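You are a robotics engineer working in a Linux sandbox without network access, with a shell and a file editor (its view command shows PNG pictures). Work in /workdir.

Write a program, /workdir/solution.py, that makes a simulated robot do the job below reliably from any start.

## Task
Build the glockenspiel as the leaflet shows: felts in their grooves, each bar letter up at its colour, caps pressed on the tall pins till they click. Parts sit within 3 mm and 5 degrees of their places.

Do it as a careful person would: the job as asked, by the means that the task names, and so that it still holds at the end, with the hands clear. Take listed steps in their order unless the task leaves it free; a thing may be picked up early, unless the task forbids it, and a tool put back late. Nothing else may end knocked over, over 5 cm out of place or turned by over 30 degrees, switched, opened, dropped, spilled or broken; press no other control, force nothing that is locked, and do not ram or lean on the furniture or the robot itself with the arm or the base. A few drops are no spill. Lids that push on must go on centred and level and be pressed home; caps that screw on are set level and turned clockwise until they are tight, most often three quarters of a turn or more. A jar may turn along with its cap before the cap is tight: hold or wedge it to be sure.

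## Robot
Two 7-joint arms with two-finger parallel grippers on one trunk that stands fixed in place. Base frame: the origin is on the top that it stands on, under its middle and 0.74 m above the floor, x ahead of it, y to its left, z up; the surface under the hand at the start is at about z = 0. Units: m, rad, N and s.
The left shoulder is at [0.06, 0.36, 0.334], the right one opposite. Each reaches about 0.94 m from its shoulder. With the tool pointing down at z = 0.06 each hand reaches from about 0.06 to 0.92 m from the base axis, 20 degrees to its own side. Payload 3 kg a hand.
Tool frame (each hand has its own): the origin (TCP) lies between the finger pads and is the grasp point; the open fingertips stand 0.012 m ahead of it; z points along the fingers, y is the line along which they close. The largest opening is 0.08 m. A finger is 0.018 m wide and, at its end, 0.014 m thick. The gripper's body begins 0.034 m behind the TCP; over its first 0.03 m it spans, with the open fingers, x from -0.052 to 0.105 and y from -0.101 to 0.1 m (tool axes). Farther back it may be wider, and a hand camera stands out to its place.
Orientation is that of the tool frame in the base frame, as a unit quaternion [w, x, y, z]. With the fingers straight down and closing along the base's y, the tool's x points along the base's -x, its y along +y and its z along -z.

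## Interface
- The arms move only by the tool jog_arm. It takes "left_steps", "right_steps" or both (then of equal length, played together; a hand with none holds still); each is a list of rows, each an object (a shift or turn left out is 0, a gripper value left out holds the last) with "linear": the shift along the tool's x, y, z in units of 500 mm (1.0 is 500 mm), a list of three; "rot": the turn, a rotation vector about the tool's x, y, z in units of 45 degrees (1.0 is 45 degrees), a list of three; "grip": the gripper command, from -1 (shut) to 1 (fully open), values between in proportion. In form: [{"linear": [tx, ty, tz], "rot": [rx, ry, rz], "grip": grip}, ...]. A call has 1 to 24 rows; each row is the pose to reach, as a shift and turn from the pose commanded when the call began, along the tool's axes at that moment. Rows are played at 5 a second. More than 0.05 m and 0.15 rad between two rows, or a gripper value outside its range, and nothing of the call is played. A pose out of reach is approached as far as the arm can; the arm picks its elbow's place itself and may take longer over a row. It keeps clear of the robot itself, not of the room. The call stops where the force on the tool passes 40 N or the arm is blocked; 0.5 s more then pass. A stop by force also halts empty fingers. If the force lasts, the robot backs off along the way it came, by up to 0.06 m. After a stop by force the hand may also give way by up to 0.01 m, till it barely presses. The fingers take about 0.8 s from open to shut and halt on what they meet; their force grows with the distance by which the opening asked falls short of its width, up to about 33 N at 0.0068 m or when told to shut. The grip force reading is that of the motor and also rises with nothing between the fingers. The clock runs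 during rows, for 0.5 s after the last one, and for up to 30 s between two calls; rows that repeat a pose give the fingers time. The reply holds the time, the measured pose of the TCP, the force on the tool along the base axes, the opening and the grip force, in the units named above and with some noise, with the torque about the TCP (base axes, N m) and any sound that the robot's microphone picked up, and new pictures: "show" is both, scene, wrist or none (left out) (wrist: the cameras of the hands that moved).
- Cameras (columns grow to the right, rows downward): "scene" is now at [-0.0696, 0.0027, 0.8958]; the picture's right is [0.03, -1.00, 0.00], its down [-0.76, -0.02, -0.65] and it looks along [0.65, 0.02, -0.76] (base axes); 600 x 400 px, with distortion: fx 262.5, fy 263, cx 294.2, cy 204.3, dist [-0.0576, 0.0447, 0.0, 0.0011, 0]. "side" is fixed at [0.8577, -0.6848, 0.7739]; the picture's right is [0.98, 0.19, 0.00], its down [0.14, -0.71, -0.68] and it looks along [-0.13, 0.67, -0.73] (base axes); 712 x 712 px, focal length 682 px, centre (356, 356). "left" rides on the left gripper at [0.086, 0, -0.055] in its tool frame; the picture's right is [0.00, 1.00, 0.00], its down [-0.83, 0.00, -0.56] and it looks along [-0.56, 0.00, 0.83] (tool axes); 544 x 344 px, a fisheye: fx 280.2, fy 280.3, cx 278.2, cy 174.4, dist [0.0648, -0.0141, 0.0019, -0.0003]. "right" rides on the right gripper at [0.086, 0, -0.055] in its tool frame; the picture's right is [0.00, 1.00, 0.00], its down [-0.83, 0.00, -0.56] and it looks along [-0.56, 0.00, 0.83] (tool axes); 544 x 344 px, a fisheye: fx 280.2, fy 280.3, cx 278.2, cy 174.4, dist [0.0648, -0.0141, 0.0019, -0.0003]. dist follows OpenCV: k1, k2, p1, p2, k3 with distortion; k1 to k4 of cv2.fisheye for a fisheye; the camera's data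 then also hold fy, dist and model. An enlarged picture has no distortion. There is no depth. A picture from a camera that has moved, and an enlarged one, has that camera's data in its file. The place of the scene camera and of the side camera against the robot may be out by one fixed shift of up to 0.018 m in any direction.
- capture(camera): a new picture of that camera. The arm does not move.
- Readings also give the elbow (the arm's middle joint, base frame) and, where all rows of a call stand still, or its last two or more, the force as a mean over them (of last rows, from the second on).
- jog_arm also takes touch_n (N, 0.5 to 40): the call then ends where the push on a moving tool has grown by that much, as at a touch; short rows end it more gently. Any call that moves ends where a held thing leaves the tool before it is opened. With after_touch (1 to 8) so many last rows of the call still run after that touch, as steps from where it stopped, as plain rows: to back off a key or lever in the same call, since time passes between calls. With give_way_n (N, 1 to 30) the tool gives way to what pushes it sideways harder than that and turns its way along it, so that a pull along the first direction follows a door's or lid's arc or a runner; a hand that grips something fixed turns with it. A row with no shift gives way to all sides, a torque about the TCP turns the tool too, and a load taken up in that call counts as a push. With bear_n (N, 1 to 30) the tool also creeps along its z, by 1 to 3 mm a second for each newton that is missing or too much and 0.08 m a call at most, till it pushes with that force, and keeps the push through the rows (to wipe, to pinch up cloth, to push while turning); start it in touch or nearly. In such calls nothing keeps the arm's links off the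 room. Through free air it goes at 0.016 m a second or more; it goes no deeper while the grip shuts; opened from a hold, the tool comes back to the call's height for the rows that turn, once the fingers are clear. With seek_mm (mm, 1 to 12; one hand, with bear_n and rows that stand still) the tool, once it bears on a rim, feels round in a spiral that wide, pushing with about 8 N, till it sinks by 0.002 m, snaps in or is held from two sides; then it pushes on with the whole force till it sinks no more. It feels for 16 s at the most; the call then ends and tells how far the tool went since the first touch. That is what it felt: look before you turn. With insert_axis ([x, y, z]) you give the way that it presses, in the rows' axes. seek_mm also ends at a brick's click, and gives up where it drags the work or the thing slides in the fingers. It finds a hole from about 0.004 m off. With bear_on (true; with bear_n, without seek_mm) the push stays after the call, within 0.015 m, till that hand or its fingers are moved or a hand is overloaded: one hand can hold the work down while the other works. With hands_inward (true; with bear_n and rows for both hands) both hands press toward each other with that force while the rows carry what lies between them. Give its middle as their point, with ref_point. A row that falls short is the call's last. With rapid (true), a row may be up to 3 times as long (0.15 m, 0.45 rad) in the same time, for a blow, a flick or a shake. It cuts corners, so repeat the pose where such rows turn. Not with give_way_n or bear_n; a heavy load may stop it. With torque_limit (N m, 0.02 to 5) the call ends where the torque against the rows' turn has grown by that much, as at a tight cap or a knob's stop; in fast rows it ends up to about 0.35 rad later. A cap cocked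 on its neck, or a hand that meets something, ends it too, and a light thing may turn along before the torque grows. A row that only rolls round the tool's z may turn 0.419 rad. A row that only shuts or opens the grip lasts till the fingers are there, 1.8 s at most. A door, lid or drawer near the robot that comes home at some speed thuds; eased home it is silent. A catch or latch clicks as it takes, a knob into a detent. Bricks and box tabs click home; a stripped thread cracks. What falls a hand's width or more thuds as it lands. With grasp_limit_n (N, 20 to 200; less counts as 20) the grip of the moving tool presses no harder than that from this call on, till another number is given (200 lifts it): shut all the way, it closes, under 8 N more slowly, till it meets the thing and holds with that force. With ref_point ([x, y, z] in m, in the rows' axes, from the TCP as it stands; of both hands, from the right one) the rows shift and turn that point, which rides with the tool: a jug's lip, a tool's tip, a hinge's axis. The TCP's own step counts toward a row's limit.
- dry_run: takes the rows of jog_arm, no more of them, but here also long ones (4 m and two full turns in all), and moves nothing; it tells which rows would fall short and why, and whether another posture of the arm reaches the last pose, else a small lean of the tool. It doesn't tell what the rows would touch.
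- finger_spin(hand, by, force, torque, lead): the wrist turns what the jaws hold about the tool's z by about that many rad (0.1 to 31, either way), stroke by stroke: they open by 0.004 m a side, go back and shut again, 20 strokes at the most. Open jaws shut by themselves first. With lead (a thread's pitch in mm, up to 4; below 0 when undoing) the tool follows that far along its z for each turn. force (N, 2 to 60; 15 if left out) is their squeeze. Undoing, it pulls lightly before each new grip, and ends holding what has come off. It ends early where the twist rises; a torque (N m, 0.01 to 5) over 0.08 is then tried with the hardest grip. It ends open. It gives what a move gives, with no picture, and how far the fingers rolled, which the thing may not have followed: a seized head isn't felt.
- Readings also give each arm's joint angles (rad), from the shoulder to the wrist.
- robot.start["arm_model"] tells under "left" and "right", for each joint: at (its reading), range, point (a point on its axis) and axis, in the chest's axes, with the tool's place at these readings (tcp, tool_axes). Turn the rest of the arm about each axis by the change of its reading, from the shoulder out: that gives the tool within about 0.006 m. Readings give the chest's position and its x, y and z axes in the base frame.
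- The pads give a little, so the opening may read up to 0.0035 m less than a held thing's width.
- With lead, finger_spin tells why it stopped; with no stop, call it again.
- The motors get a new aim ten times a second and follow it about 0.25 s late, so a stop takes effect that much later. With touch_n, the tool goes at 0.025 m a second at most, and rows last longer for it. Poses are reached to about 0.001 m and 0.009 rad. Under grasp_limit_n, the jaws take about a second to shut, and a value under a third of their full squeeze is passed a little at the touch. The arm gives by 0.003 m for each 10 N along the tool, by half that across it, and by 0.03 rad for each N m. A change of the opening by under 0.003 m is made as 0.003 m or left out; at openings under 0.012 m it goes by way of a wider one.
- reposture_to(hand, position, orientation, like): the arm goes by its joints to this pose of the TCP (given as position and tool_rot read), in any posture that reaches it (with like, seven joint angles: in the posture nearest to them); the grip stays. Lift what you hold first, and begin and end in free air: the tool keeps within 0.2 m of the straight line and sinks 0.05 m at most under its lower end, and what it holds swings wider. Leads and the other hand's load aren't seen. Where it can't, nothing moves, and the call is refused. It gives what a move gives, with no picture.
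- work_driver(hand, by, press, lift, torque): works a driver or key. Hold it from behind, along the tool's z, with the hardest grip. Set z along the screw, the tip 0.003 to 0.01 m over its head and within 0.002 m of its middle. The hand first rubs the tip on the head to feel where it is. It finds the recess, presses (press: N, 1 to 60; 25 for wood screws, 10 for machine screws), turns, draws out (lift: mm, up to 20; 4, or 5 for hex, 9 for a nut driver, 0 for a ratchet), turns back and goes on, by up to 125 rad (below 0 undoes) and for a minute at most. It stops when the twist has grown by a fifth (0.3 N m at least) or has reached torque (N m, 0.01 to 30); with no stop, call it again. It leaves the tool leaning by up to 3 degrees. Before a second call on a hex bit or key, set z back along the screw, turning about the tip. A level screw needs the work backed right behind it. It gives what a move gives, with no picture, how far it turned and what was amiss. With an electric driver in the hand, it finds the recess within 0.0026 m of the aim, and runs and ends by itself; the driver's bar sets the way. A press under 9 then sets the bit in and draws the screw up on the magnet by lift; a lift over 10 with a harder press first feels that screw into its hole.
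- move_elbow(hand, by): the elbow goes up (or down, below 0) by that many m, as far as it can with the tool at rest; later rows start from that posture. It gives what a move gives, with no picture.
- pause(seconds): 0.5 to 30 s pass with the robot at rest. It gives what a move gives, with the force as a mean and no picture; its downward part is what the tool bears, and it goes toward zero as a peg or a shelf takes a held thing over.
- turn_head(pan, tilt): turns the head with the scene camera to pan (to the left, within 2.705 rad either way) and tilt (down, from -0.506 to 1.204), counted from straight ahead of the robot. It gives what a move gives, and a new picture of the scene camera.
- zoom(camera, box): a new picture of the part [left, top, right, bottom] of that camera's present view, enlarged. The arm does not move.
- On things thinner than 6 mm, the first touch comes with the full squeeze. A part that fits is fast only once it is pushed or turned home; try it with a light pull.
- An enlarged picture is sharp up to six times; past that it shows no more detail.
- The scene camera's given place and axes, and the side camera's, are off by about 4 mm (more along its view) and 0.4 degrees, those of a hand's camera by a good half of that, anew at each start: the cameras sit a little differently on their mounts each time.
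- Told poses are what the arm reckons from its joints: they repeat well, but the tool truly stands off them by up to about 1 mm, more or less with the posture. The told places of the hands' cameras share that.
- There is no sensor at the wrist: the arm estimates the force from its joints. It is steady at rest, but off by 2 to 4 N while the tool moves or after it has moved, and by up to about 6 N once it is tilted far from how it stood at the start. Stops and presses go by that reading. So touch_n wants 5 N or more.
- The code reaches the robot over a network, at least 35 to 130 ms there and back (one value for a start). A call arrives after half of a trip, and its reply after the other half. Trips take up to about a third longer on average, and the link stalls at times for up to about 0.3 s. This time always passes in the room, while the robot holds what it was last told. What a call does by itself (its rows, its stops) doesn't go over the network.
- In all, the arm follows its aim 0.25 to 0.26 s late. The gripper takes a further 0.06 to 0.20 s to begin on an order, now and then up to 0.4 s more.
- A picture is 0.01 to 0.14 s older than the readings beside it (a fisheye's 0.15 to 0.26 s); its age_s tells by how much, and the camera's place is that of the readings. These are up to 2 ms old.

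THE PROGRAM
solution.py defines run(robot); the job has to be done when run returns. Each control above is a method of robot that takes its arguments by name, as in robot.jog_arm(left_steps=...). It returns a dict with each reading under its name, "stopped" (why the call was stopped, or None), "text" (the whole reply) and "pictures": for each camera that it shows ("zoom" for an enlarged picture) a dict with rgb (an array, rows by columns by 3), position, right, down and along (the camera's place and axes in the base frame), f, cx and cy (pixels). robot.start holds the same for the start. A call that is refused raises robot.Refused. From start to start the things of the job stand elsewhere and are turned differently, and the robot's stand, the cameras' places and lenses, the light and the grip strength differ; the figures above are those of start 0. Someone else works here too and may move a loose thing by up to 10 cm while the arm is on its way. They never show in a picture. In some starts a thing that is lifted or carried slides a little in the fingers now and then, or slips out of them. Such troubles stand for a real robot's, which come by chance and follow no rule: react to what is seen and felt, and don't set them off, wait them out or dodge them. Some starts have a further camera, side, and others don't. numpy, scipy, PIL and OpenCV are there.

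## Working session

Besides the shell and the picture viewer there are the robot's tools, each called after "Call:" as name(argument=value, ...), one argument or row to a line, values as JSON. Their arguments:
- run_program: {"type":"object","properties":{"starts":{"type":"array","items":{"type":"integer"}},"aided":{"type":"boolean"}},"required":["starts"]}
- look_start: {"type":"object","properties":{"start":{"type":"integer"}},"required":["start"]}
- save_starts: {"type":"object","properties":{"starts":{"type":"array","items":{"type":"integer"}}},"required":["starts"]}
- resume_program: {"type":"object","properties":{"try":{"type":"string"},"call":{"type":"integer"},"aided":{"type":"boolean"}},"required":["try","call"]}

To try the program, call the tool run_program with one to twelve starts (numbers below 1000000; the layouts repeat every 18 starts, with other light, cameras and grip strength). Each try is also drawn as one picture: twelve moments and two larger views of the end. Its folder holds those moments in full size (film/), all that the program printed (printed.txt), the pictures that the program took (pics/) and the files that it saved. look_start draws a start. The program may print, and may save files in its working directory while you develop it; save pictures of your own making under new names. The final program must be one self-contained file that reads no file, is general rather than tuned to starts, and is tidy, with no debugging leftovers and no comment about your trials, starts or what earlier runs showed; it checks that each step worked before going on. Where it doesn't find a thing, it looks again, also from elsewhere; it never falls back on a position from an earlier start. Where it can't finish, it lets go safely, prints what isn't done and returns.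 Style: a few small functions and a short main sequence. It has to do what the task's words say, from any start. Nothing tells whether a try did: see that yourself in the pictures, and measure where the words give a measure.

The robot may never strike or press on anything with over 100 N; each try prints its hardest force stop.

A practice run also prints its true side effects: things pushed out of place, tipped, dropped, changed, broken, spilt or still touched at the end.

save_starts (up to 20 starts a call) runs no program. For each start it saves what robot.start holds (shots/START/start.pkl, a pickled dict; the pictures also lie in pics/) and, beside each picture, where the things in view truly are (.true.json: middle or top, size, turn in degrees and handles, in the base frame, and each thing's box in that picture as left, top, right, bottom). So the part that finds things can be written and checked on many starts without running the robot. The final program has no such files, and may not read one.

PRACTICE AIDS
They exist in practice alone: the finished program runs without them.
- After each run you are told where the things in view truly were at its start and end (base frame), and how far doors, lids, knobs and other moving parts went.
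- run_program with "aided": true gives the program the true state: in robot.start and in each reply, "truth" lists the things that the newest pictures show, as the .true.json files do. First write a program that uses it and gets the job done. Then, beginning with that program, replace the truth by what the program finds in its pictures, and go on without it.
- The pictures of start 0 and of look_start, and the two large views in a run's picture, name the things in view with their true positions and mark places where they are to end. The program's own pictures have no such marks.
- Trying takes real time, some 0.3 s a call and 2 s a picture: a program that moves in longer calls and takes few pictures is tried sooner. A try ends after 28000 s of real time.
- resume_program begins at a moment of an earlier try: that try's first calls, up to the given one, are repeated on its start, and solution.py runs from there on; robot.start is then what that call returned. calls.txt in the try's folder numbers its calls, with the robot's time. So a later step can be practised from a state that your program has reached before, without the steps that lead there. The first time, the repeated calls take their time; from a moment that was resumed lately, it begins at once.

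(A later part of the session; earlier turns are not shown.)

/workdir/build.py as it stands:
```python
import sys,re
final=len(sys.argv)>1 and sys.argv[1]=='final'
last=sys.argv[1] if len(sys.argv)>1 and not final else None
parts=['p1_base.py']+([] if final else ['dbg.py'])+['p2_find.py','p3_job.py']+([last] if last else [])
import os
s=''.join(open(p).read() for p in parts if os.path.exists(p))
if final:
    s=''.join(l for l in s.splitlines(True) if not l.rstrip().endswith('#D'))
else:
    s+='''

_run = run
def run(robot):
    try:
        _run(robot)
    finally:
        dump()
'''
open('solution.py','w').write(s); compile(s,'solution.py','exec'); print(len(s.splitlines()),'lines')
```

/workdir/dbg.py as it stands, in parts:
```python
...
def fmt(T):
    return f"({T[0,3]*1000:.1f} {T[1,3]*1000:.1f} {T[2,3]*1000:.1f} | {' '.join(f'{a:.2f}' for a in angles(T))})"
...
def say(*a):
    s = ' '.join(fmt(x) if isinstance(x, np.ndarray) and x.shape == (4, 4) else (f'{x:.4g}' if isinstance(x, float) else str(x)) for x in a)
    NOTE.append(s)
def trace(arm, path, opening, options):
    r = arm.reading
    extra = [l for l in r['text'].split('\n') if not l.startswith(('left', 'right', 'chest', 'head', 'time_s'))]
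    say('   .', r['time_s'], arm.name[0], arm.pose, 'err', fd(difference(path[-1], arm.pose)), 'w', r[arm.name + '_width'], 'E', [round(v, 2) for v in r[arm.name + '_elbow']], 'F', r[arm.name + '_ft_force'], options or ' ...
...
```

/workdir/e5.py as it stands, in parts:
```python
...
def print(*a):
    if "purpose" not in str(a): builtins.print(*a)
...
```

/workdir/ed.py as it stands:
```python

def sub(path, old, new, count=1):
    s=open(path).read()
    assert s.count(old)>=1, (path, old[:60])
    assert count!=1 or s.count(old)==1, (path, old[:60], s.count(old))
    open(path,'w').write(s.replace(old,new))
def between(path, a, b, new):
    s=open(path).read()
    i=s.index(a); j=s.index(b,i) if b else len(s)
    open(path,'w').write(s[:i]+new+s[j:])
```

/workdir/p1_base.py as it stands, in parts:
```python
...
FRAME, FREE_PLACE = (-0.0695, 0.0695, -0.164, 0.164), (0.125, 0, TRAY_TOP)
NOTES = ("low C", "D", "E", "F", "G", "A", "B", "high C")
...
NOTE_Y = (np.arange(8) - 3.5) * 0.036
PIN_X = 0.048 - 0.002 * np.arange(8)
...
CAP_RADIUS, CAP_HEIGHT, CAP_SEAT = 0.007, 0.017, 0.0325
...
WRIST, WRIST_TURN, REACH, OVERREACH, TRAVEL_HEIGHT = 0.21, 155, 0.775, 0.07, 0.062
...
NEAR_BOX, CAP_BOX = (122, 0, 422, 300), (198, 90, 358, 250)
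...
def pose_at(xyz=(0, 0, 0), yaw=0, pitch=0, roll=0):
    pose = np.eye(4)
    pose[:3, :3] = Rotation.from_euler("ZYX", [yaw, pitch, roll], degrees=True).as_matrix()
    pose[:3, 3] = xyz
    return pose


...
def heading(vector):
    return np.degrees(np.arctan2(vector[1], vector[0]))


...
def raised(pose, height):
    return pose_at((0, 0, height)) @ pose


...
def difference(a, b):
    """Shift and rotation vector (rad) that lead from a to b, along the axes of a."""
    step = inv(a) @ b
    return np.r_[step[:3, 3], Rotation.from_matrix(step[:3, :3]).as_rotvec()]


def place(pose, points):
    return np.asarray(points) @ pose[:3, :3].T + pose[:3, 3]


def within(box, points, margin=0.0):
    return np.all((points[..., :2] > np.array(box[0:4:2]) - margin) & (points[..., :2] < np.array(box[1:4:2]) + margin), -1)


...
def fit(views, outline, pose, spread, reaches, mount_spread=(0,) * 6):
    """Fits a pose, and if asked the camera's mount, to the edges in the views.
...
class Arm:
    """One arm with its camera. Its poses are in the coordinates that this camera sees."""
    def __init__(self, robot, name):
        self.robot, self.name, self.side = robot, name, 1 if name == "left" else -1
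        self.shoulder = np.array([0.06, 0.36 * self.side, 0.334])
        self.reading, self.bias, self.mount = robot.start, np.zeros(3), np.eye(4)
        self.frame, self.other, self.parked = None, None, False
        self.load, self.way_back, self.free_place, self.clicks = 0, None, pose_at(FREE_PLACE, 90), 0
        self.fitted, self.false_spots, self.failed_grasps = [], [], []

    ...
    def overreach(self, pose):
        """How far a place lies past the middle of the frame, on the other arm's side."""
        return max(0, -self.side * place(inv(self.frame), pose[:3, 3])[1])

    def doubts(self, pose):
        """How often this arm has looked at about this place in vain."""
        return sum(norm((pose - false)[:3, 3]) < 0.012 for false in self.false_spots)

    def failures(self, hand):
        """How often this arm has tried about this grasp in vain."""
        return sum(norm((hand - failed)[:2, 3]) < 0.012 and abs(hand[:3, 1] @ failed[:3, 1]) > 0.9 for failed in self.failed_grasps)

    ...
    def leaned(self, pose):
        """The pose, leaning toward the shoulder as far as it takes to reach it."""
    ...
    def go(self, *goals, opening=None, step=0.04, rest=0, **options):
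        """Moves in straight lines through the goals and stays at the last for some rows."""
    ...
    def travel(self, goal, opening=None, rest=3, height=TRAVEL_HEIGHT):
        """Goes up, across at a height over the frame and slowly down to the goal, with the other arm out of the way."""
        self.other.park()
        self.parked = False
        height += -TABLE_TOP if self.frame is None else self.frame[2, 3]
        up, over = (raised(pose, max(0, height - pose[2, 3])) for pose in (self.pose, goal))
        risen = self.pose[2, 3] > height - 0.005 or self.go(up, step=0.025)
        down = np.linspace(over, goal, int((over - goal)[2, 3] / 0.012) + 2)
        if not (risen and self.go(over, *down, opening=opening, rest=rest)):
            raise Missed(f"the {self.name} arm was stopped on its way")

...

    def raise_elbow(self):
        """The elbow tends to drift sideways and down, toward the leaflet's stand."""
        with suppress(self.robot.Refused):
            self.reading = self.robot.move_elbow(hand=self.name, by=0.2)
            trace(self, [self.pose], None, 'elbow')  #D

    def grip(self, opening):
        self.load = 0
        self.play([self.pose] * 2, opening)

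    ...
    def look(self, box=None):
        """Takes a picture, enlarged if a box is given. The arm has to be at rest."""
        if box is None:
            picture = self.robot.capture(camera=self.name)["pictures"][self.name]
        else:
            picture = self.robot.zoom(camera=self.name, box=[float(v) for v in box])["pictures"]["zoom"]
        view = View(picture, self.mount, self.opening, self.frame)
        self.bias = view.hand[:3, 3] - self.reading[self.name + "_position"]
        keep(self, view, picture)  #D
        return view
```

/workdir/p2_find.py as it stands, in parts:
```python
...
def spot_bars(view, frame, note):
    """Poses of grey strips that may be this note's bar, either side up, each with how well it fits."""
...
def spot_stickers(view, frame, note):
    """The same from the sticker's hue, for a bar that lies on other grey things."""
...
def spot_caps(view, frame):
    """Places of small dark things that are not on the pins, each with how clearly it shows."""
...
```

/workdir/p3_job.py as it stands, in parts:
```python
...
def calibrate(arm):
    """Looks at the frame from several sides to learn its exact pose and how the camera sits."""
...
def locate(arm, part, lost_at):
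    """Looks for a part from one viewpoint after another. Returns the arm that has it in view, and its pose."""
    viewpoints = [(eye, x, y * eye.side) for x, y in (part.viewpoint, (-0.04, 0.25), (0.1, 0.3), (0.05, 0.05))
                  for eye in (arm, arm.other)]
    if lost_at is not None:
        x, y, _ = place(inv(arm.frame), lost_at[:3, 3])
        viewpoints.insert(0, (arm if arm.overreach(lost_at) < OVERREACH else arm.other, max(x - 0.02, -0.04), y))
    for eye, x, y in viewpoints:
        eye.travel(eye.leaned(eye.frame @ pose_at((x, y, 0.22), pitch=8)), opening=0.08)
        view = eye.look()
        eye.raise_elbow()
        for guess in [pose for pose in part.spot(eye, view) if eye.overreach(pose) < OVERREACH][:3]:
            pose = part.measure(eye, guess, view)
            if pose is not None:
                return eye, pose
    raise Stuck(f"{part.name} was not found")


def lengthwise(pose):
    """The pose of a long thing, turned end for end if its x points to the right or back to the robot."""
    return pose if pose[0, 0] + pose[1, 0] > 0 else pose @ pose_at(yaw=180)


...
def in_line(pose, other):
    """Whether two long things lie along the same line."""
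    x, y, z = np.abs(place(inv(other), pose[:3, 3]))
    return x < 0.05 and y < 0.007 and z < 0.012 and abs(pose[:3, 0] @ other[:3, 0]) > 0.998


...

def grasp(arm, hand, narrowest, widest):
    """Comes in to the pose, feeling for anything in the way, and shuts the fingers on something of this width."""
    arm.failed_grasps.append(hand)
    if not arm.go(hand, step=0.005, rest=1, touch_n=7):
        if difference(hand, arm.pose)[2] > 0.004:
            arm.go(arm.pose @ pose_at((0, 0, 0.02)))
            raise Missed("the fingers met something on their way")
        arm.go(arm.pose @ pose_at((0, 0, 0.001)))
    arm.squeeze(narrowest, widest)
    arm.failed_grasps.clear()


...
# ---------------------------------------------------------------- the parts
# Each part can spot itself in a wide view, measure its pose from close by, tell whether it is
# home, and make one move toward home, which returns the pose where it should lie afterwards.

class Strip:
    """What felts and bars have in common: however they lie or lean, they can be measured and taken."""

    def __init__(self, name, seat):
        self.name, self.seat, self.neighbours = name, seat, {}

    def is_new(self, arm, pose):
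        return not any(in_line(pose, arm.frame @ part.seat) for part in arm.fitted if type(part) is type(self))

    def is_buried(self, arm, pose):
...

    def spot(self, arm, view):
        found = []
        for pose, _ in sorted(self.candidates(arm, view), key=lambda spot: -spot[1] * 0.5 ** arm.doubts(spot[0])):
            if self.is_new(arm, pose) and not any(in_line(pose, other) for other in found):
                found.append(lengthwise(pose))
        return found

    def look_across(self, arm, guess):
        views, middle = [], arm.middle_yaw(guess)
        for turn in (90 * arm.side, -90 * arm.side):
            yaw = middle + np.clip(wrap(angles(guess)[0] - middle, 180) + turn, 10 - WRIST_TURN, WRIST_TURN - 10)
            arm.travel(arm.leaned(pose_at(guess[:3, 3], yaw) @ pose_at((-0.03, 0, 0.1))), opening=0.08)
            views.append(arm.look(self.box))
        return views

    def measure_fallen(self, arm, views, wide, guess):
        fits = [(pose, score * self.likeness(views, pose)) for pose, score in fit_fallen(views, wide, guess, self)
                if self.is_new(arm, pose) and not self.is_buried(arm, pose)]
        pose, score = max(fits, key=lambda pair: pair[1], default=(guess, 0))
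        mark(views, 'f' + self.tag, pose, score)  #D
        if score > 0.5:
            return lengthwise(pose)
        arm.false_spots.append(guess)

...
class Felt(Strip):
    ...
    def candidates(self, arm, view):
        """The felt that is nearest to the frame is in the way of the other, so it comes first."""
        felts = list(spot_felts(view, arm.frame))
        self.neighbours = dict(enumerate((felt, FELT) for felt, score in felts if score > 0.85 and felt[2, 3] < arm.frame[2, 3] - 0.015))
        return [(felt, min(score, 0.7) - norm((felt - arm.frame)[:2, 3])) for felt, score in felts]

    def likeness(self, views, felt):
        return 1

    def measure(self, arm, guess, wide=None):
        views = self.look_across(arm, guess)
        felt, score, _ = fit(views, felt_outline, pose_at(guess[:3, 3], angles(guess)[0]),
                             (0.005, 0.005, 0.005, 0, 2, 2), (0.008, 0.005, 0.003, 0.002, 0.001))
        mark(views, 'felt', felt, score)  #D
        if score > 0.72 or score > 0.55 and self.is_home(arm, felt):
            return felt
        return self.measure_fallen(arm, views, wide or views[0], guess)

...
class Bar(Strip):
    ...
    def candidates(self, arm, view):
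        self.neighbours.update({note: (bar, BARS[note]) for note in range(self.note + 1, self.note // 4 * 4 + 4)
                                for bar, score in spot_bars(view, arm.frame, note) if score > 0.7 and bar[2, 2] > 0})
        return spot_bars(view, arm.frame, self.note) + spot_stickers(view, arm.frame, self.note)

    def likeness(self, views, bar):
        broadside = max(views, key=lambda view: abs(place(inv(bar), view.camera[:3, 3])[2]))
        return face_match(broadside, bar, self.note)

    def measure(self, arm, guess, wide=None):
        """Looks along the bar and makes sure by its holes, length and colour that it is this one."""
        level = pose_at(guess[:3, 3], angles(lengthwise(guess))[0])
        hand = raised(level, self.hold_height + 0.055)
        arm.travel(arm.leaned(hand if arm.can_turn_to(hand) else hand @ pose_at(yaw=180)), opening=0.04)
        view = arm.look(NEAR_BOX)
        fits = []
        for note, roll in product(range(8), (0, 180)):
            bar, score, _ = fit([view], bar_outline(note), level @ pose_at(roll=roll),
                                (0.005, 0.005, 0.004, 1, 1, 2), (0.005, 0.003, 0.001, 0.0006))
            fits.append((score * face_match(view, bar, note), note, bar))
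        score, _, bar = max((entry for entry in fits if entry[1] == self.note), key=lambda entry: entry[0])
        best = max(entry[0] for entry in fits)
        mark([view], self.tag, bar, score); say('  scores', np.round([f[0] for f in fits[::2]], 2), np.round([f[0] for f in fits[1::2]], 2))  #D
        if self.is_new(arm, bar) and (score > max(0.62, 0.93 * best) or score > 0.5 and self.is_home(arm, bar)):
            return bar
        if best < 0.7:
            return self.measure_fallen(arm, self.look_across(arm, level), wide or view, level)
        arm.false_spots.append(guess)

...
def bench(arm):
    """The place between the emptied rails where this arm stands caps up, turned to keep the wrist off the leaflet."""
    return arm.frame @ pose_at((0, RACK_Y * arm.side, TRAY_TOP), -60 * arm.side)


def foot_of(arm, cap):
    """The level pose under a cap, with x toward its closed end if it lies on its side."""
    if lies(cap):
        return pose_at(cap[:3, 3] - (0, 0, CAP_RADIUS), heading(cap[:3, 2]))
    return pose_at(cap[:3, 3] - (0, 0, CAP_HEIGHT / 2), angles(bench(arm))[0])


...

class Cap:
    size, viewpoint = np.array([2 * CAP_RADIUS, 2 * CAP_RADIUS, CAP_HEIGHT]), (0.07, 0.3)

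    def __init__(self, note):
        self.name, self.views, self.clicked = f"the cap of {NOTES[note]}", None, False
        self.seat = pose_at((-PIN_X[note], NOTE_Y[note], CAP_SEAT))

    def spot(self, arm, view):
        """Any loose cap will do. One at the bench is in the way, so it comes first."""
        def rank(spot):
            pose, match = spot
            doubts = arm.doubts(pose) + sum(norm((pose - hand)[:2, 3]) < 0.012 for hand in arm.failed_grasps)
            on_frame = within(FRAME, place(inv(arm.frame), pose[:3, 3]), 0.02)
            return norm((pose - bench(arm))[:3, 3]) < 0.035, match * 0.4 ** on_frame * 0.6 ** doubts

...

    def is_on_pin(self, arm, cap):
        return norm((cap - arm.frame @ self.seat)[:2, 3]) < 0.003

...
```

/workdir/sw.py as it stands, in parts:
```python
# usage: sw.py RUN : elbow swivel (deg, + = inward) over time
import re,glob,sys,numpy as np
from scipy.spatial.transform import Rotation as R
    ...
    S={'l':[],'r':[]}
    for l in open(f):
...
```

```bash
cd /workdir && python3 sw.py 17 | tail -9;  python3 tr.py 17_53 "cap of low C" -m | grep "^   \." | sed -e 's/ e\[[^]]*\]//' -e 's/ F \[.*\] / /' | cut -c1-130 | head -32; python3 tr.py 17_23 "bar D" -m | grep "^ fit bar1 \[2[89]\]" | sort -k11 -r | head -6; python3 show.py 17_23 2 1 28r 29 30 31
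```

```text
017_start23
  l -19..8 -36..-1 -34..-1 -27..6 -54..-15 -41..18 -38..-14 -20..-5 -47..27 -3..35 9..42 -17..43
  r -30..6 -21..-3 -32..-3 -29..-1 -20..2 -15..7 -5..1 -6..9 -11..20 -5..25 -24..24 -25..14
017_start50
  l -15..6 -13..1 -21..0 -21..20 -34..-3 -33..-0 -36..-0 -35..1 -35..12 -48..42 -21..41 9..60
  r -35..9 -27..8 -28..20 -32..18 -36..2 -39..9 -50..14 -44..7 -43..7 -56..12 -56..7 -49..55
017_start53
  l -16..6 -11..1 -17..-1 -28..-10 -40..-1 -36..-3 -22..-6 -38..5 -37..-9 -37..-5 -39..5 -43..42
  r -35..5 -39..-1 -15..0 -5..12 -28..23 -26..2 -30..2 -35..1 -35..-6 -53..73 15..67 22..47
   . 1021 r (663.7 -290.0 257.7 | 0.13 7.68 0.24) w 0.08 E [0.24, -0.37, 0.61]  
   . 1022 r (663.7 -290.1 257.8 | 0.13 7.68 0.24) w 0.08 E [0.24, -0.37, 0.61] elbow 
   . 1026 r (647.7 -70.7 125.9 | 87.57 0.01 0.32) w 0.0401 E [0.32, -0.33, 0.54]  
   . 1029 r (647.2 -70.2 125.1 | 158.44 0.34 -0.06) w 0.0401 E [0.33, -0.37, 0.52]  
   . 1035 r (539.3 -35.6 125.8 | 4.47 0.00 0.00) w 0.0401 E [0.25, -0.29, 0.59]  
   . 1037 r (539.2 -35.6 125.7 | 4.59 0.11 0.00) w 0.0401 E [0.25, -0.29, 0.59]  
   . 1040 r (538.9 -34.4 125.6 | 74.40 -0.02 -0.16) w 0.0401 E [0.27, -0.31, 0.58]  
   . 1044 r (649.5 -104.6 124.9 | 80.59 0.11 0.40) w 0.0401 E [0.31, -0.35, 0.55]  
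   . 1047 r (648.9 -105.0 125.1 | 150.34 0.08 -0.14) w 0.0401 E [0.32, -0.38, 0.53]  
   . 1053 r (498.1 -521.0 299.5 | -0.23 0.12 0.34) w 0.0401 E [0.09, -0.33, 0.66]  
   . 1056 l (667.0 307.3 256.9 | -0.10 8.02 0.22) w 0.0798 E [0.24, 0.39, 0.6]  
   . 1057 l (666.8 307.8 256.7 | -0.10 8.02 0.22) w 0.0798 E [0.24, 0.39, 0.6] elbow 
   . 1061 l (641.8 122.2 126.4 | -76.35 0.23 0.11) w 0.0397 E [0.3, 0.37, 0.55]  
   . 1064 l (642.0 123.2 125.8 | -146.76 0.01 0.36) w 0.0397 E [0.32, 0.41, 0.53]  
   . 1068 l (651.3 53.9 125.4 | -104.95 0.16 -0.02) w 0.0397 E [0.33, 0.35, 0.52]  
   . 1071 l (650.9 53.7 125.8 | -174.73 -0.24 0.22) w 0.0397 E [0.34, 0.38, 0.49]  
   . 1077 l (647.9 88.7 126.1 | -87.73 0.41 -0.24) w 0.0397 E [0.32, 0.36, 0.53]  
   . 1080 l (647.3 88.0 125.7 | -157.51 0.16 0.38) w 0.0397 E [0.33, 0.39, 0.51]  
   . 1086 l (508.7 499.4 293.3 | -7.91 0.24 0.10) w 0.0397 E [0.11, 0.3, 0.65]  
   . 1087 l (501.4 520.6 300.2 | -0.34 0.34 0.11) w 0.0397 E [0.11, 0.3, 0.65]  
   . 1090 r (554.2 -238.7 257.1 | -0.24 7.57 -0.13) w 0.08 E [0.16, -0.36, 0.65]  
   . 1091 r (554.9 -238.6 257.4 | -0.24 7.57 -0.13) w 0.08 E [0.16, -0.36, 0.65] elbow 
   . 1095 r (631.5 -34.6 124.2 | 95.11 0.23 0.25) w 0.0401 E [0.34, -0.37, 0.5]  
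   . 1098 r (632.4 -34.7 125.7 | 164.71 0.00 0.00) w 0.0401 E [0.35, -0.39, 0.48]  
   . 1103 r (636.4 1.1 125.3 | 104.95 -0.16 -0.02) w 0.0401 E [0.35, -0.35, 0.48]  
   . 1106 r (636.8 -0.0 125.4 | 175.07 -0.00 -0.11) w 0.0401 E [0.36, -0.37, 0.46]  
   . 1111 r (636.4 36.2 125.2 | 105.11 0.23 0.11) w 0.0401 E [0.36, -0.32, 0.47]  
   . 1114 r (636.9 35.9 125.5 | 174.73 0.23 0.10) w 0.0401 E [0.36, -0.34, 0.45]  
   . 1120 r (520.2 -445.7 280.4 | 24.01 -0.18 0.31) w 0.0401 E [0.07, -0.49, 0.63]  
   . 1122 r (502.4 -520.9 298.8 | 0.11 0.11 0.11) w 0.0401 E [0.04, -0.49, 0.63]  
   . 1125 l (558.0 258.5 258.9 | 0.21 7.68 -0.33) w 0.0798 E [0.14, 0.28, 0.64]  
   . 1126 l (557.9 258.8 259.4 | 0.21 7.68 -0.33) w 0.0798 E [0.15, 0.32, 0.65] elbow 
 fit bar1 [28] (690.4 -330.5 18.2 | 90.04 0.00 0.00) 0.66
 fit bar1 [28] (689.9 -330.5 19.0 | 90.02 0.00 0.00) 0.65
 fit bar1 [28] (594.6 -169.9 60.9 | -0.07 0.00 0.00) 0.63
 fit bar1 [28] (594.5 -170.0 61.1 | -0.05 0.00 0.00) 0.63
 fit bar1 [28] (594.5 -170.7 62.1 | -0.06 0.00 0.00) 0.62
 fit bar1 [28] (521.4 -331.2 25.5 | 89.47 0.00 0.00) 0.61
```

View /workdir/tmp/m1.png

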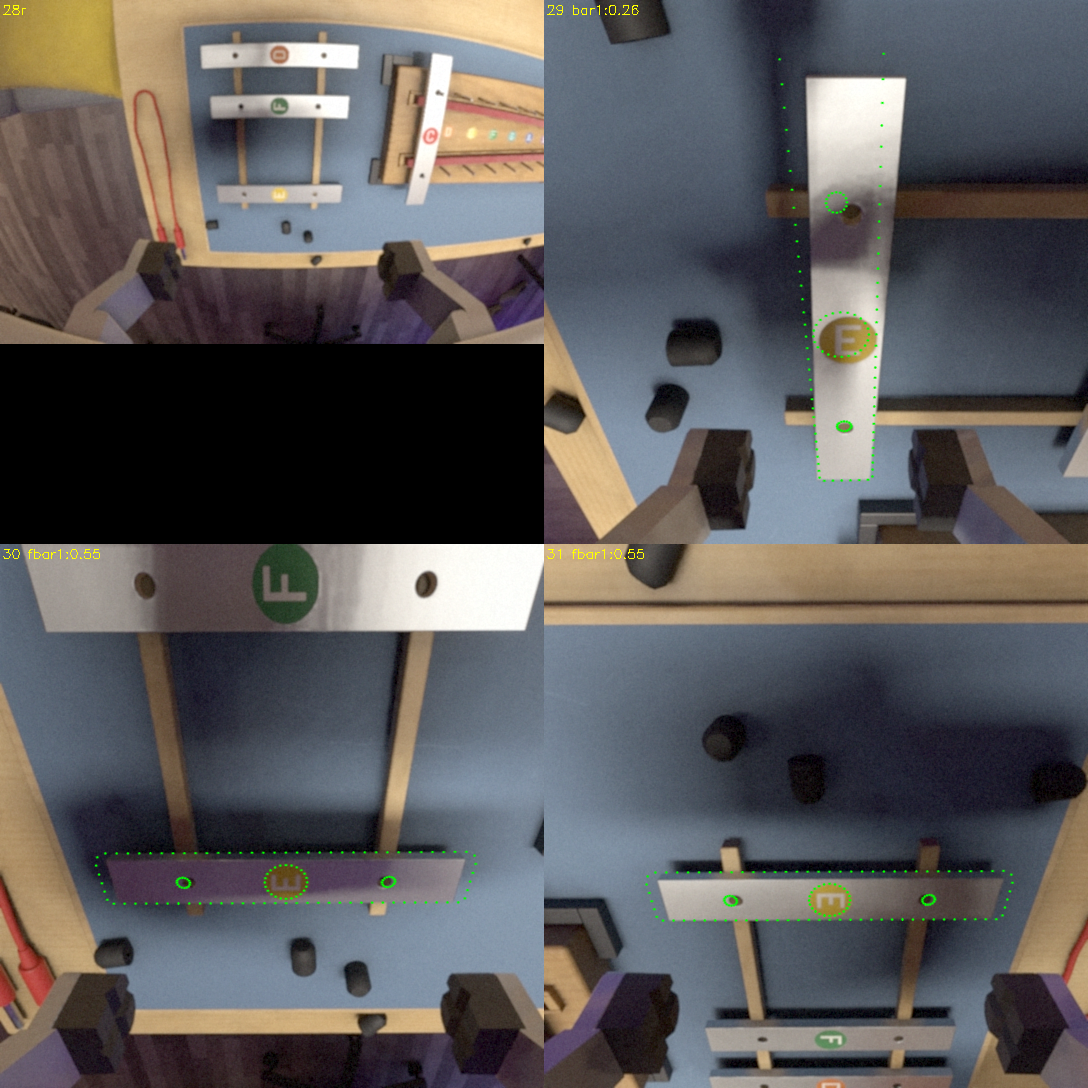

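```bash
cd /workdir && python3 tr.py 17_53 "cap of low C" -m | grep "^   \.\|^ fit cap \[[0-9]*, \|plan" | sed -e 's/ e\[[^]]*\]//' -e 's/ F \[.*\] / /' | cut -c1-110 | awk '/1126 l/{p=1} p' | grep -v "^   \. [0-9]* l" | head -34; grep -n "===== the cap of low C" -A14 runs/017_start53/trace.txt | cut -c1-90
```

```text
 fit cap [148, 149] (645.7 47.2 63.7 | -0.18 88.78 179.78) 0.35
 fit cap [150, 151] (643.4 11.4 64.4 | 179.69 89.75 -179.69) 0.37
 fit cap [152, 153] (632.7 83.7 64.2 | 4.98 89.38 -4.98) 0.23
   . 1160 r (693.2 -289.3 257.3 | 0.02 8.15 0.23) w 0.08 E [0.26, -0.23, 0.56]  
   . 1161 r (693.8 -289.4 259.3 | 0.13 8.15 0.24) w 0.08 E [0.26, -0.3, 0.59] elbow 
   . 1166 r (831.5 -287.3 75.7 | 93.65 0.07 -2.11) w 0.0401 E [0.36, -0.24, 0.39]  
   . 1169 r (831.4 -286.9 75.7 | 163.55 1.86 -0.73) w 0.0401 E [0.36, -0.24, 0.39]  
 fit cap [155, 156] (836.7 -286.5 6.8 | 53.94 88.32 -168.96) 0.85
  plan (3.92, '(836.7 -286.5 15.1 | -47.18 -2.43 3.18)', (90, 0, np.float64(2.2), 57))
   . 1175 r (835.0 -286.7 67.1 | 7.23 -3.42 -0.33) w 0.0239 E [0.36, -0.23, 0.36]  
   . 1178 r (836.3 -286.5 36.4 | -47.24 -2.25 2.86) w 0.0239 E [0.36, -0.23, 0.33]  
   . 1180 r (837.1 -286.7 15.2 | -47.15 -2.69 3.30) w 0.0239 E [0.36, -0.23, 0.32] {'touch_n': 7} 
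   . 1181 r (837.1 -286.6 15.2 | -47.15 -2.69 3.30) w 0.0156 E [0.36, -0.23, 0.32]  
   . 1182 r (836.5 -286.7 51.9 | -47.15 -2.73 3.19) w 0.0156 E [0.36, -0.23, 0.34]  
   . 1186 r (650.3 -280.2 52.8 | 104.23 0.38 2.17) w 0.0156 E [0.26, -0.15, 0.48]  
   . 1188 r (594.6 -278.7 53.0 | 149.67 -2.42 2.91) w 0.0156 E [0.24, -0.17, 0.52]  
   . 1191 r (593.7 -279.7 27.6 | 149.67 -2.42 2.91) w 0.0156 E [0.25, -0.16, 0.51] {'touch_n': 6} 
   . 1192 r (593.7 -279.7 27.6 | 149.67 -2.42 2.91) w 0.0276 E [0.25, -0.16, 0.51]  
   . 1193 r (593.7 -279.5 101.2 | 149.67 -2.45 2.80) w 0.0276 E [0.22, -0.17, 0.55]  
   . 1198 r (595.1 -279.3 100.3 | -4.02 0.55 -0.59) w 0.0395 E [0.2, -0.1, 0.48]  
   . 1200 r (594.9 -279.8 78.8 | -34.80 0.12 -0.40) w 0.0395 E [0.2, -0.09, 0.46]  
   . 1203 r (594.3 -278.8 79.0 | 34.80 0.29 -0.15) w 0.0395 E [0.2, -0.11, 0.49]  
 fit cap [157, 158] (594.1 -281.1 18.9 | 75.40 88.37 14.60) 0.82
   . 1208 r (595.9 -277.4 43.0 | 60.77 44.58 -0.03) w 0.0215 E [0.23, -0.08, 0.38]  
   . 1209 r (596.7 -273.9 29.4 | 61.72 44.85 0.38) w 0.0215 E [0.23, -0.08, 0.37] {'touch_n': 7} !! the right 
   . 1210 r (597.1 -273.4 29.2 | 61.22 44.94 0.24) w 0.012 E [0.23, -0.08, 0.37]  !! the right upper arm leant
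   . 1212 r (595.6 -280.9 38.1 | 60.76 43.47 -0.10) w 0.012 E [0.23, -0.08, 0.37]  !! the right upper arm lean
   . 1214 r (595.4 -279.9 34.8 | 60.48 11.95 -0.21) w 0.012 E [0.22, -0.11, 0.46] {'touch_n': 6} !! the right 
   . 1215 r (595.4 -279.7 34.8 | 60.48 11.95 -0.21) w 0.022 E [0.22, -0.11, 0.46]  !! / 
   . 1216 r (594.9 -280.8 100.7 | 60.47 11.91 -0.37) w 0.022 E [0.2, -0.11, 0.49]  !! / 
   . 1221 r (594.1 -279.1 79.0 | -35.17 0.07 0.22) w 0.0401 E [0.2, -0.09, 0.46]  !! / 
   . 1224 r (594.5 -278.6 79.0 | 35.02 0.29 -0.15) w 0.0401 E [0.2, -0.11, 0.48]  !! / 
 fit cap [159, 160] (600.6 -280.9 18.7 | 75.64 88.63 14.36) 0.79
   . 1228 r (603.0 -276.1 43.3 | 61.42 44.95 0.32) w 0.022 E [0.23, -0.09, 0.37]  !! the right upper arm leant
1705:===== the cap of low C
1706-   . 1021 r (663.7 -290.0 257.7 | 0.13 7.68 0.24) err [-0.32 -0.59 -0.72 | 0.21 -0.32
1707-   view 126 right
1708-   . 1022 r (663.7 -290.1 257.8 | 0.13 7.68 0.24) err [0.00 -0.00 0.00 | 0.00 -0.00 -
1709- fit cap [126] (647.4 -70.6 65.4 | 0.00 0.00 0.00) 0.84
1710- fit cap [126] (539.2 -35.2 65.4 | 0.00 0.00 0.00) 0.81
1711- fit cap [126] (649.0 -105.0 65.4 | 0.00 0.00 0.00) 0.80
1712- fit cap [126] (536.6 -69.6 65.4 | 0.00 0.00 0.00) 0.74
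1713- fit cap [126] (644.9 -35.4 65.4 | 0.00 0.00 0.00) 0.68
1714- fit cap [126] (644.1 -0.2 65.4 | 0.00 0.00 0.00) 0.67
1715- fit cap [126] (660.6 -148.7 65.4 | 0.00 0.00 0.00) 0.58
1716- fit cap [126] (537.4 -104.0 65.4 | 0.00 0.00 0.00) 0.56
1717-   . 1026 r (647.7 -70.7 125.9 | 87.57 0.01 0.32) err [-0.03 -0.31 0.54 | 0.32 0.01 -
1718-   view 127 right
1719-   . 1029 r (647.2 -70.2 125.1 | 158.44 0.34 -0.06) err [0.29 -0.40 -0.25 | -0.07 0.3
```

```bash
cd /workdir && python3 tr.py 17_50 "cap of F" "cap of low C" | grep -v "pinpoint\|local\|axis" | sed -e 's/ E \[[^]]*\]//' -e 's/np.float64//' | grep -v "^ fit cap.* 0\.[0-3].$" | cut -c1-150 | head -48
```

```text
the cap of F
 fit cap [98, 99] (719.6 -446.9 7.3 | 150.45 89.29 -15.45) 0.79
  plan (13.56, '(719.6 -446.9 13.3 | 15.90 0.00 0.00)', (210, 0, 0, 614))
   . 781.4 r (719.6 -446.8 23.5 | 15.98 -0.24 0.08) e[0.10 0.09 10.21] w 0.0279 F [0.4, 1.2, 0.3] {'touch_n': 7} !! stopped in row 5: TOUCH
MISSED the fingers met something on their way
 fit cap [101, 102] (776.1 -193.9 19.3 | 87.89 90.00 2.11) 0.86
  plan (2.07, '(776.1 -193.9 25.3 | -4.21 0.00 0.00)', (270, 0, 0, 93))
 fit cap [103, 104] (595.8 -282.4 19.2 | 52.39 87.85 -7.39) 0.88
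 fit cap [105, 106] (596.7 -276.7 20.4 | -0.00 0.79 -0.07) 0.90
  plan (1.12, '(596.7 -276.7 29.4 | 29.98 0.00 0.00)', (330, 0, 0, 58))
 fit cap [107] (553.0 -8.7 84.3 | 0.30 -0.96 -0.07) 0.81
  in hand (-0.4 -0.0 -9.1 | -0.00 -0.92 0.00) (0.0 0.0 -9.0 | 0.00 0.00 0.00)
  depth [-0.01250368 -0.17922586 -6.34317541]
   . 858.5 r (553.4 -8.8 79.0 | -0.23 0.12 0.23) e[-0.46 -0.09 -3.21] w 0.013 F [-0.7, 1.1, 1.1] {'bear_n': 30, 'seek_mm': 3} !! went: [-0.0006, -0.00
  depth [-0.42185799 -0.20518406 -9.54795212]
 fit cap [108, 109] (553.1 -8.8 70.1 | -0.02 0.83 0.03) 0.70
  cap off [-0.3 -0.2 -0.8]

the cap of low C
 fit cap [137, 138] (719.7 -447.0 7.3 | 150.58 89.20 -15.58) 0.73
  plan (13.7, '(719.7 -447.0 13.3 | 16.16 0.00 0.00)', (210, 0, 0, 622))
   . 1113 r (720.3 -446.8 23.4 | 16.33 0.02 -0.11) e[0.67 0.02 10.13] w 0.0279 F [1.4, 3.0, -0.1] {'touch_n': 7} !! stopped in row 5: TOUCH
MISSED the fingers met something on their way
 fit cap [140, 141] (720.6 -447.4 8.7 | 170.57 89.19 4.20) 0.78
  plan (17.4, '(714.8 -446.0 14.7 | 166.37 0.00 0.00)', (0, 0.006, 0, 904))
   . 1131 r (715.2 -445.5 23.2 | 166.33 0.07 -0.35) e[-0.31 -0.58 8.58] w 0.021 F [-0.8, -0.2, 1.4] {'touch_n': 7} !! stopped in row 5: TOUCH
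MISSED the fingers met something on their way
 fit cap [145, 146] (719.7 -447.0 7.2 | 161.81 88.94 -4.75) 0.73
  plan (18.17, '(719.7 -447.0 13.2 | 16.55 0.00 0.00)', (210, 0, (0.1), 645))
   . 1164 r (720.1 -447.5 23.2 | 16.44 0.15 -0.21) e[0.22 -0.59 9.97] w 0.0277 F [-0.6, 1.4, -1.6] {'touch_n': 7} !! stopped in row 5: TOUCH
MISSED the fingers met something on their way
 fit cap [148, 149] (653.7 -133.1 45.9 | -1.50 88.49 1.50) 0.41
 fit cap [150, 151] (719.8 -447.0 7.0 | 169.89 88.35 3.25) 0.71
  plan (19.84, '(724.0 -442.7 13.2 | 46.64 0.00 0.00)', (240, 0.006, (0.2), 867))
   . 1192 r (723.9 -443.3 26.0 | 46.67 -0.11 -0.05) e[-0.52 -0.44 12.79] w 0.0288 F [-0.1, 0.4, 1.5] {'touch_n': 7} !! stopped in row 5: TOUCH
MISSED the fingers met something on their way
 fit cap [153, 154] (543.5 -133.0 45.7 | 0.43 89.93 -179.57) 0.43
 fit cap [155, 156] (669.2 -163.3 19.5 | 179.83 88.97 -179.83) 0.46
 fit cap [157, 158] (653.0 -163.0 19.6 | -0.33 89.69 0.33) 0.54
 fit cap [159, 160] (667.4 -162.4 18.7 | -0.35 89.01 0.35) 0.51
 fit cap [164, 165] (652.0 -65.8 64.0 | -0.87 88.23 -179.58) 0.40
 fit cap [168, 169] (654.0 6.0 64.8 | -0.92 87.98 -179.90) 0.40
 fit cap [175, 176] (593.7 127.2 64.1 | -0.22 89.85 0.22) 0.42
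 fit cap [178, 179] (719.7 -447.2 7.1 | 171.35 88.68 4.57) 0.78
  plan (18.74, '(719.7 -447.2 13.2 | -58.23 0.00 0.00)', (135, 0, (0.1), 808))
   . 1334 r (720.2 -447.3 26.1 | -57.90 0.10 -0.06) e[0.38 0.31 12.85] w 0.0286 F [-0.3, 2.0, -1.0] {'touch_n': 7} !! stopped in row 4: TOUCH
MISSED the fingers met something on their way
 fit cap [181, 182] (669.4 -138.3 20.1 | -90.27 89.79 -0.12) 0.45
```

```bash
cd /workdir && python3 show.py 17_50 3 0.8 98 99 97r 178 179 177r
```

```text
(no output)
```

View /workdir/tmp/m1.png

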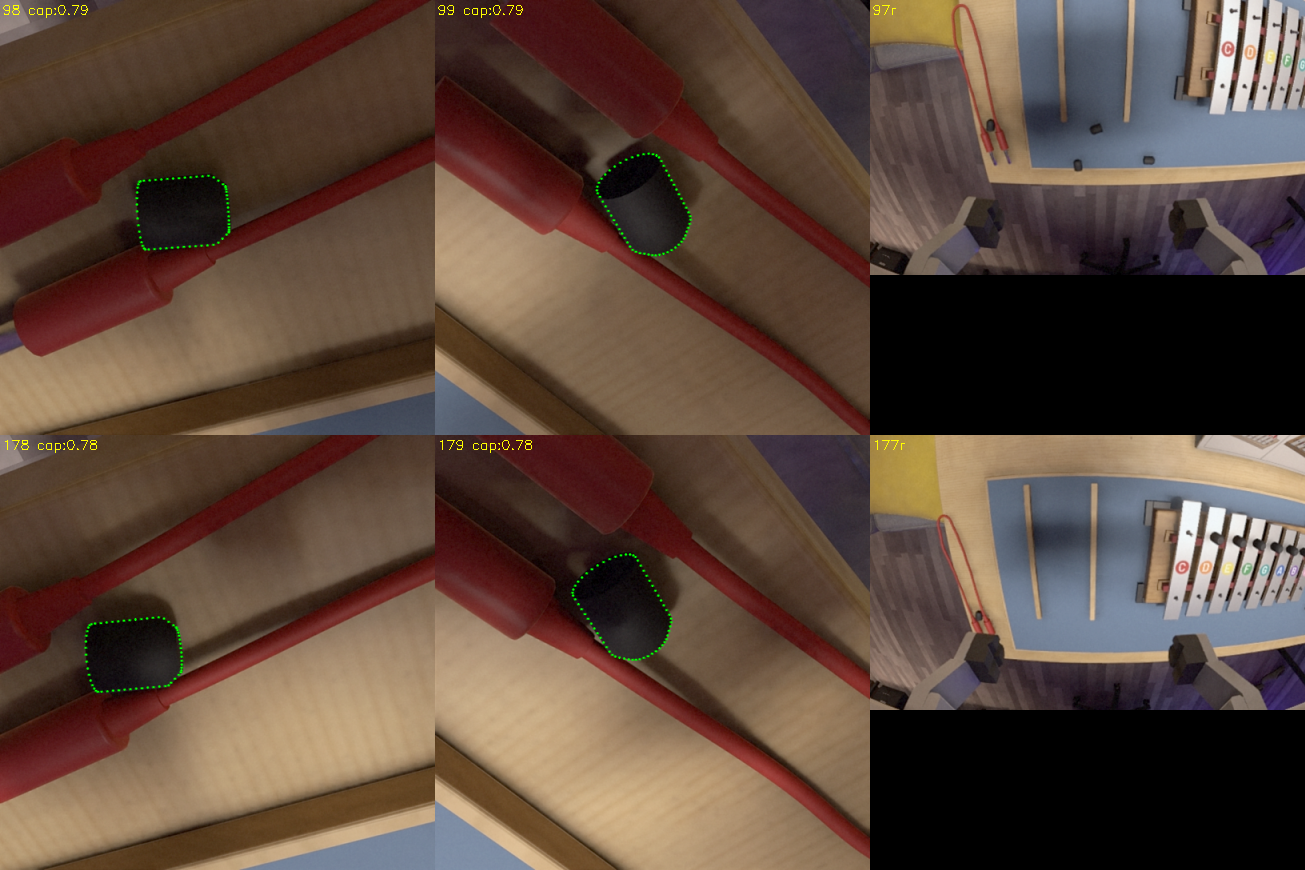

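```bash
cd /workdir && python3 - <<'E'
from ed import *
B,F,P='p1_base.py','p2_find.py','p3_job.py'
# elbow
between(B,'    def raise_elbow(self):','    def grip(self, opening):','''    def elbow_swing(self):
        """How far the elbow has swung from straight above the arm, inward if positive."""
        along = place(self.pose, (0, 0, WRIST)) - self.shoulder
        left = np.cross((0, 0, 1), along)
        up, elbow = np.cross(along / norm(along), left), self.reading[self.name + "_elbow"] - self.shoulder
        return -self.side * heading((elbow @ up, elbow @ left))

    def raise_elbow(self):
        """Keeps the elbow from drifting down, where the leaflet's stand is."""
        for _ in range(3):
            if not -45 < self.elbow_swing() < 20:
                with suppress(self.robot.Refused):
                    self.reading = self.robot.move_elbow(hand=self.name, by=0.2)
                    trace(self, [self.pose], None, 'elbow')  #D

''')
sub(B,'''        down = np.linspace(over''','''        self.raise_elbow()
        down = np.linspace(over''')
sub(B,'''        if box is None:
            picture =''','''        self.raise_elbow()
        if box is None:
            picture =''')
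sub(P,'''        eye.raise_elbow()
''','')
# doubts belong to the part
between(B,'    def doubts(self, pose):','    def failures(','')
sub(B,'self.fitted, self.false_spots, self.failed_grasps = [], [], []','self.fitted, self.failed_grasps = [], []')
sub(P,'''class Strip:
''','''class Part:
    """A part can spot itself in a wide view, measure its pose from close by, tell whether it is
    home, and make one move toward home, which returns the pose where it should lie afterwards."""

    def __init__(self, name, seat):
        self.name, self.seat, self.false_spots, self.neighbours = name, seat, [], {}

    def doubts(self, pose):
        """How often it was looked for at about this place in vain."""
        return sum(norm((pose - false)[:3, 3]) < 0.012 for false in self.false_spots)


class Strip(Part):
''')
sub(P,'''# Each part can spot itself in a wide view, measure its pose from close by, tell whether it is
# home, and make one move toward home, which returns the pose where it should lie afterwards.
''','')
sub(P,'''    def __init__(self, name, seat):
        self.name, self.seat, self.neighbours = name, seat, {}

''','')
s=open(P).read().replace('arm.false_spots','self.false_spots').replace('arm.doubts','self.doubts'); open(P,'w').write(s)
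sub(P,'class Cap:','class Cap(Part):')
sub(P,'''        self.name, self.views, self.clicked = f"the cap of {NOTES[note]}", None, False
        self.seat = pose_at((-PIN_X[note], NOTE_Y[note], CAP_SEAT))
''','''        super().__init__(f"the cap of {NOTES[note]}", pose_at((-PIN_X[note], NOTE_Y[note], CAP_SEAT)))
        self.views, self.clicked = None, False
''')
# two passes: likely places first
between(P,'    for eye, x, y in viewpoints:\n','            pose = part.measure(eye, guess, view)','''    for least, (eye, x, y) in product((0.45, 0), viewpoints):
        eye.travel(eye.leaned(eye.frame @ pose_at((x, y, 0.22), pitch=8)), opening=0.08)
        view = eye.look()
        spots = sorted(part.spot(eye, view), key=lambda spot: -spot[1])
        for guess in [pose for pose, rank in spots if rank > least and eye.overreach(pose) < OVERREACH][:3]:
''')
sub(P,'''    """Looks for a part from one viewpoint after another. Returns the arm that has it in view, and its pose."""''',
'''    """Looks for a part from one viewpoint after another, first at likely spots only. Returns the arm and the pose."""''')
between(P,'    def spot(self, arm, view):\n        found = []','    def look_across','''    def spot(self, arm, view):
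        found = []
        ranked = [(lengthwise(pose), score * 0.5 ** self.doubts(pose)) for pose, score in self.candidates(arm, view)]
        for pose, rank in sorted(ranked, key=lambda spot: -spot[1]):
            if self.is_new(arm, pose) and not any(in_line(pose, other) for other, _ in found):
                found.append((pose, rank))
        return found

''')
between(P,'        def rank(spot):','    def is_on_pin','''        for pose, match in spot_caps(view, arm.frame):
            doubts = self.doubts(pose) + sum(norm((pose - hand)[:2, 3]) < 0.012 for hand in arm.failed_grasps)
            on_frame = within(FRAME, place(inv(arm.frame), pose[:3, 3]), 0.02)
            yield pose, (norm((pose - bench(arm))[:3, 3]) < 0.035) + match * 0.4 ** on_frame * 0.7 ** doubts

''')
# identity of bars
sub(P,'''        return spot_bars(view, arm.frame, self.note) + spot_stickers(view, arm.frame, self.note)
''','''        return [(bar, score * 0.8 ** any(in_line(bar, other) for other, _ in self.neighbours.values()))
                for bar, score in spot_bars(view, arm.frame, self.note) + spot_stickers(view, arm.frame, self.note)]
''')
sub(P,'''        if score > 0.5:
            return lengthwise(pose)''','''        if score > 0.5 and self.is_itself(views, pose):
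            return lengthwise(pose)''')
sub(P,'''    def likeness(self, views, felt):
        return 1
''','''    def likeness(self, views, felt):
        return 1

    def is_itself(self, views, felt):
        return True
''')
sub(P,'''    def measure(self, arm, guess, wide=None):
        """Looks along the bar''','''    def is_itself(self, views, bar):
        """Whether no other note's length, holes and colour fit this bar better."""
        scores = []
        for rival in map(Bar, range(8)):
            pose, score, _ = fit(views, rival.fallen_outline, bar, (0.005, 0.002, 0.002, 2, 2, 1), (0.006, 0.004, 0.002, 0.001))
            scores.append(score * rival.likeness(views, pose))
        say('  rivals', np.round(scores, 2))  #D
        return scores[self.note] > 0.95 * max(scores)

    def measure(self, arm, guess, wide=None):
        """Looks along the bar''')
sub(P,'(0.005, 0.005, 0.004, 1, 1, 2), (0.005, 0.003, 0.001, 0.0006))','(0.005, 0.005, 0.004, 1, 1, 2), (0.008, 0.005, 0.003, 0.001, 0.0006))')
# grasp with slack
sub(P,'def grasp(arm, hand, narrowest, widest):','def grasp(arm, hand, narrowest, widest, slack=0.004):')
sub(P,'if difference(hand, arm.pose)[2] > 0.004:','if difference(hand, arm.pose)[2] > slack:')
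E
cat > e7.py <<'E'


def run(robot):
    left, right = Arm(robot, "left"), Arm(robot, "right")
    left.other, right.other, left.fitted = right, left, right.fitted
    calibrate(right); arm = right
    part = Cap(0)
    guess = arm.frame @ pose_at((0.124, -0.456, -0.031))
    for shift, turn in ((0.005, 0), (0.008, 0), (0.002, 0), (0.005, 15)):
        cap = part.measure(arm, guess)
        print('cap', fmt(cap), round(heading(cap[:3, 2])))
        guess = cap
        foot = foot_of(arm, cap)
        hand = foot @ pose_at((shift, 0, 0.013)) @ pose_at(yaw=180 + turn)
        arm.go(raised(hand, 0.05), raised(hand, 0.022), opening=0.021, rest=1)
        arm.go(hand, step=0.005, rest=1, touch_n=7)
        print(shift, turn, 'stopped at', fmt(arm.pose), arm.reading['right_ft_force'])
        arm.go(arm.pose @ pose_at((0, 0, 0.0007)))
        arm.grip(0)
        print('   shut', arm.opening, fmt(arm.pose), arm.reading['right_ft_force'])
        arm.look(NEAR_BOX)
        at = arm.pose
        arm.go(raised(at, 0.03), rest=3)
        print('   lifted', arm.opening)
        arm.look(NEAR_BOX)
        if arm.opening > 0.003:
            arm.go(at, step=0.004, touch_n=6)
            arm.grip(0.021)
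        arm.go(raised(at, 0.04))
E
python3 build.py e7.py
```

```text
1393 lines
```

Call:
run_program(
  starts=[50],
)

```text
start 50: the program ran to its end; ended at 115 s after 68 calls; force stops 0; side effects: none; picture: runs/018_start50/film.png
truly, at the start (base frame, m): felt strip middle [0.722, 0.01, 0.019], turned 90.0 degrees; felt strip middle [0.769, 0.01, 0.019], turned 90.0 degrees; low c chime bar middle [0.63, -0.28, 0.024], turned 180.0 degrees; d chime bar middle [0.52, -0.28, 0.024], turned 180.0 degrees; e chime bar middle [0.685, -0.28, 0.024], turned 180.0 degrees; f chime bar middle [0.575, -0.28, 0.024], turned 180.0 degrees; g chime bar middle [0.63, 0.3, 0.024], turned 180.0 degrees; a chime bar middle [0.52, 0.3, 0.024], turned 180.0 degrees; b chime bar middle [0.685, 0.3, 0.024], turned 180.0 degrees; high c chime bar middle [0.575, 0.3, 0.024], turned 180.0 degrees; pin cap middle [0.779, -0.193, 0.019], turned 144.0 degrees; pin cap middle [0.73, -0.276, 0.019], turned -121.0 degrees; pin cap middle [0.784, -0.31, 0.019], turned -179.0 degrees; pin cap middle [0.719, -0.446, 0.007], turned -104.0 degrees; pin cap middle [0.758, 0.21, 0.021], turned -90.0 degrees; pin cap middle [0.808, 0.245, 0.007], turned 14.0 degrees
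truly, at the end (base frame, m): felt strip middle [0.722, 0.01, 0.019], turned 90.0 degrees; felt strip middle [0.769, 0.01, 0.019], turned 90.0 degrees; low c chime bar middle [0.63, -0.28, 0.024], turned 180.0 degrees; d chime bar middle [0.52, -0.28, 0.024], turned 180.0 degrees; e chime bar middle [0.685, -0.28, 0.024], turned 180.0 degrees; f chime bar middle [0.575, -0.28, 0.024], turned 180.0 degrees; g chime bar middle [0.63, 0.3, 0.024], turned 180.0 degrees; a chime bar middle [0.52, 0.3, 0.024], turned 180.0 degrees; b chime bar middle [0.685, 0.3, 0.024], turned 180.0 degrees; high c chime bar middle [0.575, 0.3, 0.024], turned 180.0 degrees; pin cap middle [0.779, -0.193, 0.019], turned 144.0 degrees; pin cap middle [0.73, -0.276, 0.019], turned -121.0 degrees; pin cap middle [0.784, -0.31, 0.019], turned -179.0 degrees; pin cap middle [0.722, -0.446, 0.007], turned -87.0 degrees; pin cap middle [0.758, 0.21, 0.021], turned -90.0 degrees; pin cap middle [0.808, 0.245, 0.007], turned 14.0 degrees
cap (719.8 -446.7 7.0 | -29.71 89.90 164.71) 166
0.005 0 stopped at (715.8 -445.9 23.2 | -14.48 -0.13 -0.10) [-1.6, 1.1, 0.1]
   shut 0.0 (715.6 -445.5 25.7 | -14.48 -0.26 -0.20) [-2.3, 1.9, 5.9]
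   lifted 0.0
cap (719.8 -451.6 7.0 | 150.98 87.86 -15.98) 167
0.008 0 stopped at (712.2 -450.2 21.3 | -12.86 0.03 0.23) [1.5, -1.8, 2.7]
   shut 0.0 (713.9 -450.4 26.2 | -12.86 -0.10 0.13) [-1.3, 2.0, 0.6]
   lifted 0.0
cap (721.3 -451.9 6.7 | 173.50 86.74 3.76) 170
0.002 0 stopped at (719.4 -451.3 24.3 | -10.21 0.03 0.34) [0.0, 1.2, -1.4]
   shut 0.0 (719.5 -451.2 26.0 | -10.21 -0.13 -0.22) [0.7, 0.3, -0.7]
   lifted 0.0
cap (721.8 -448.0 6.5 | 168.98 88.46 0.30) 169
0.005 15 stopped at (717.4 -447.3 21.3 | 3.67 0.00 -0.11) [0.3, 0.0, -1.3]
   shut 0.0 (718.8 -447.5 25.4 | 3.55 -0.36 0.45) [-1.6, 1.1, 6.4]
   lifted 0.0
```

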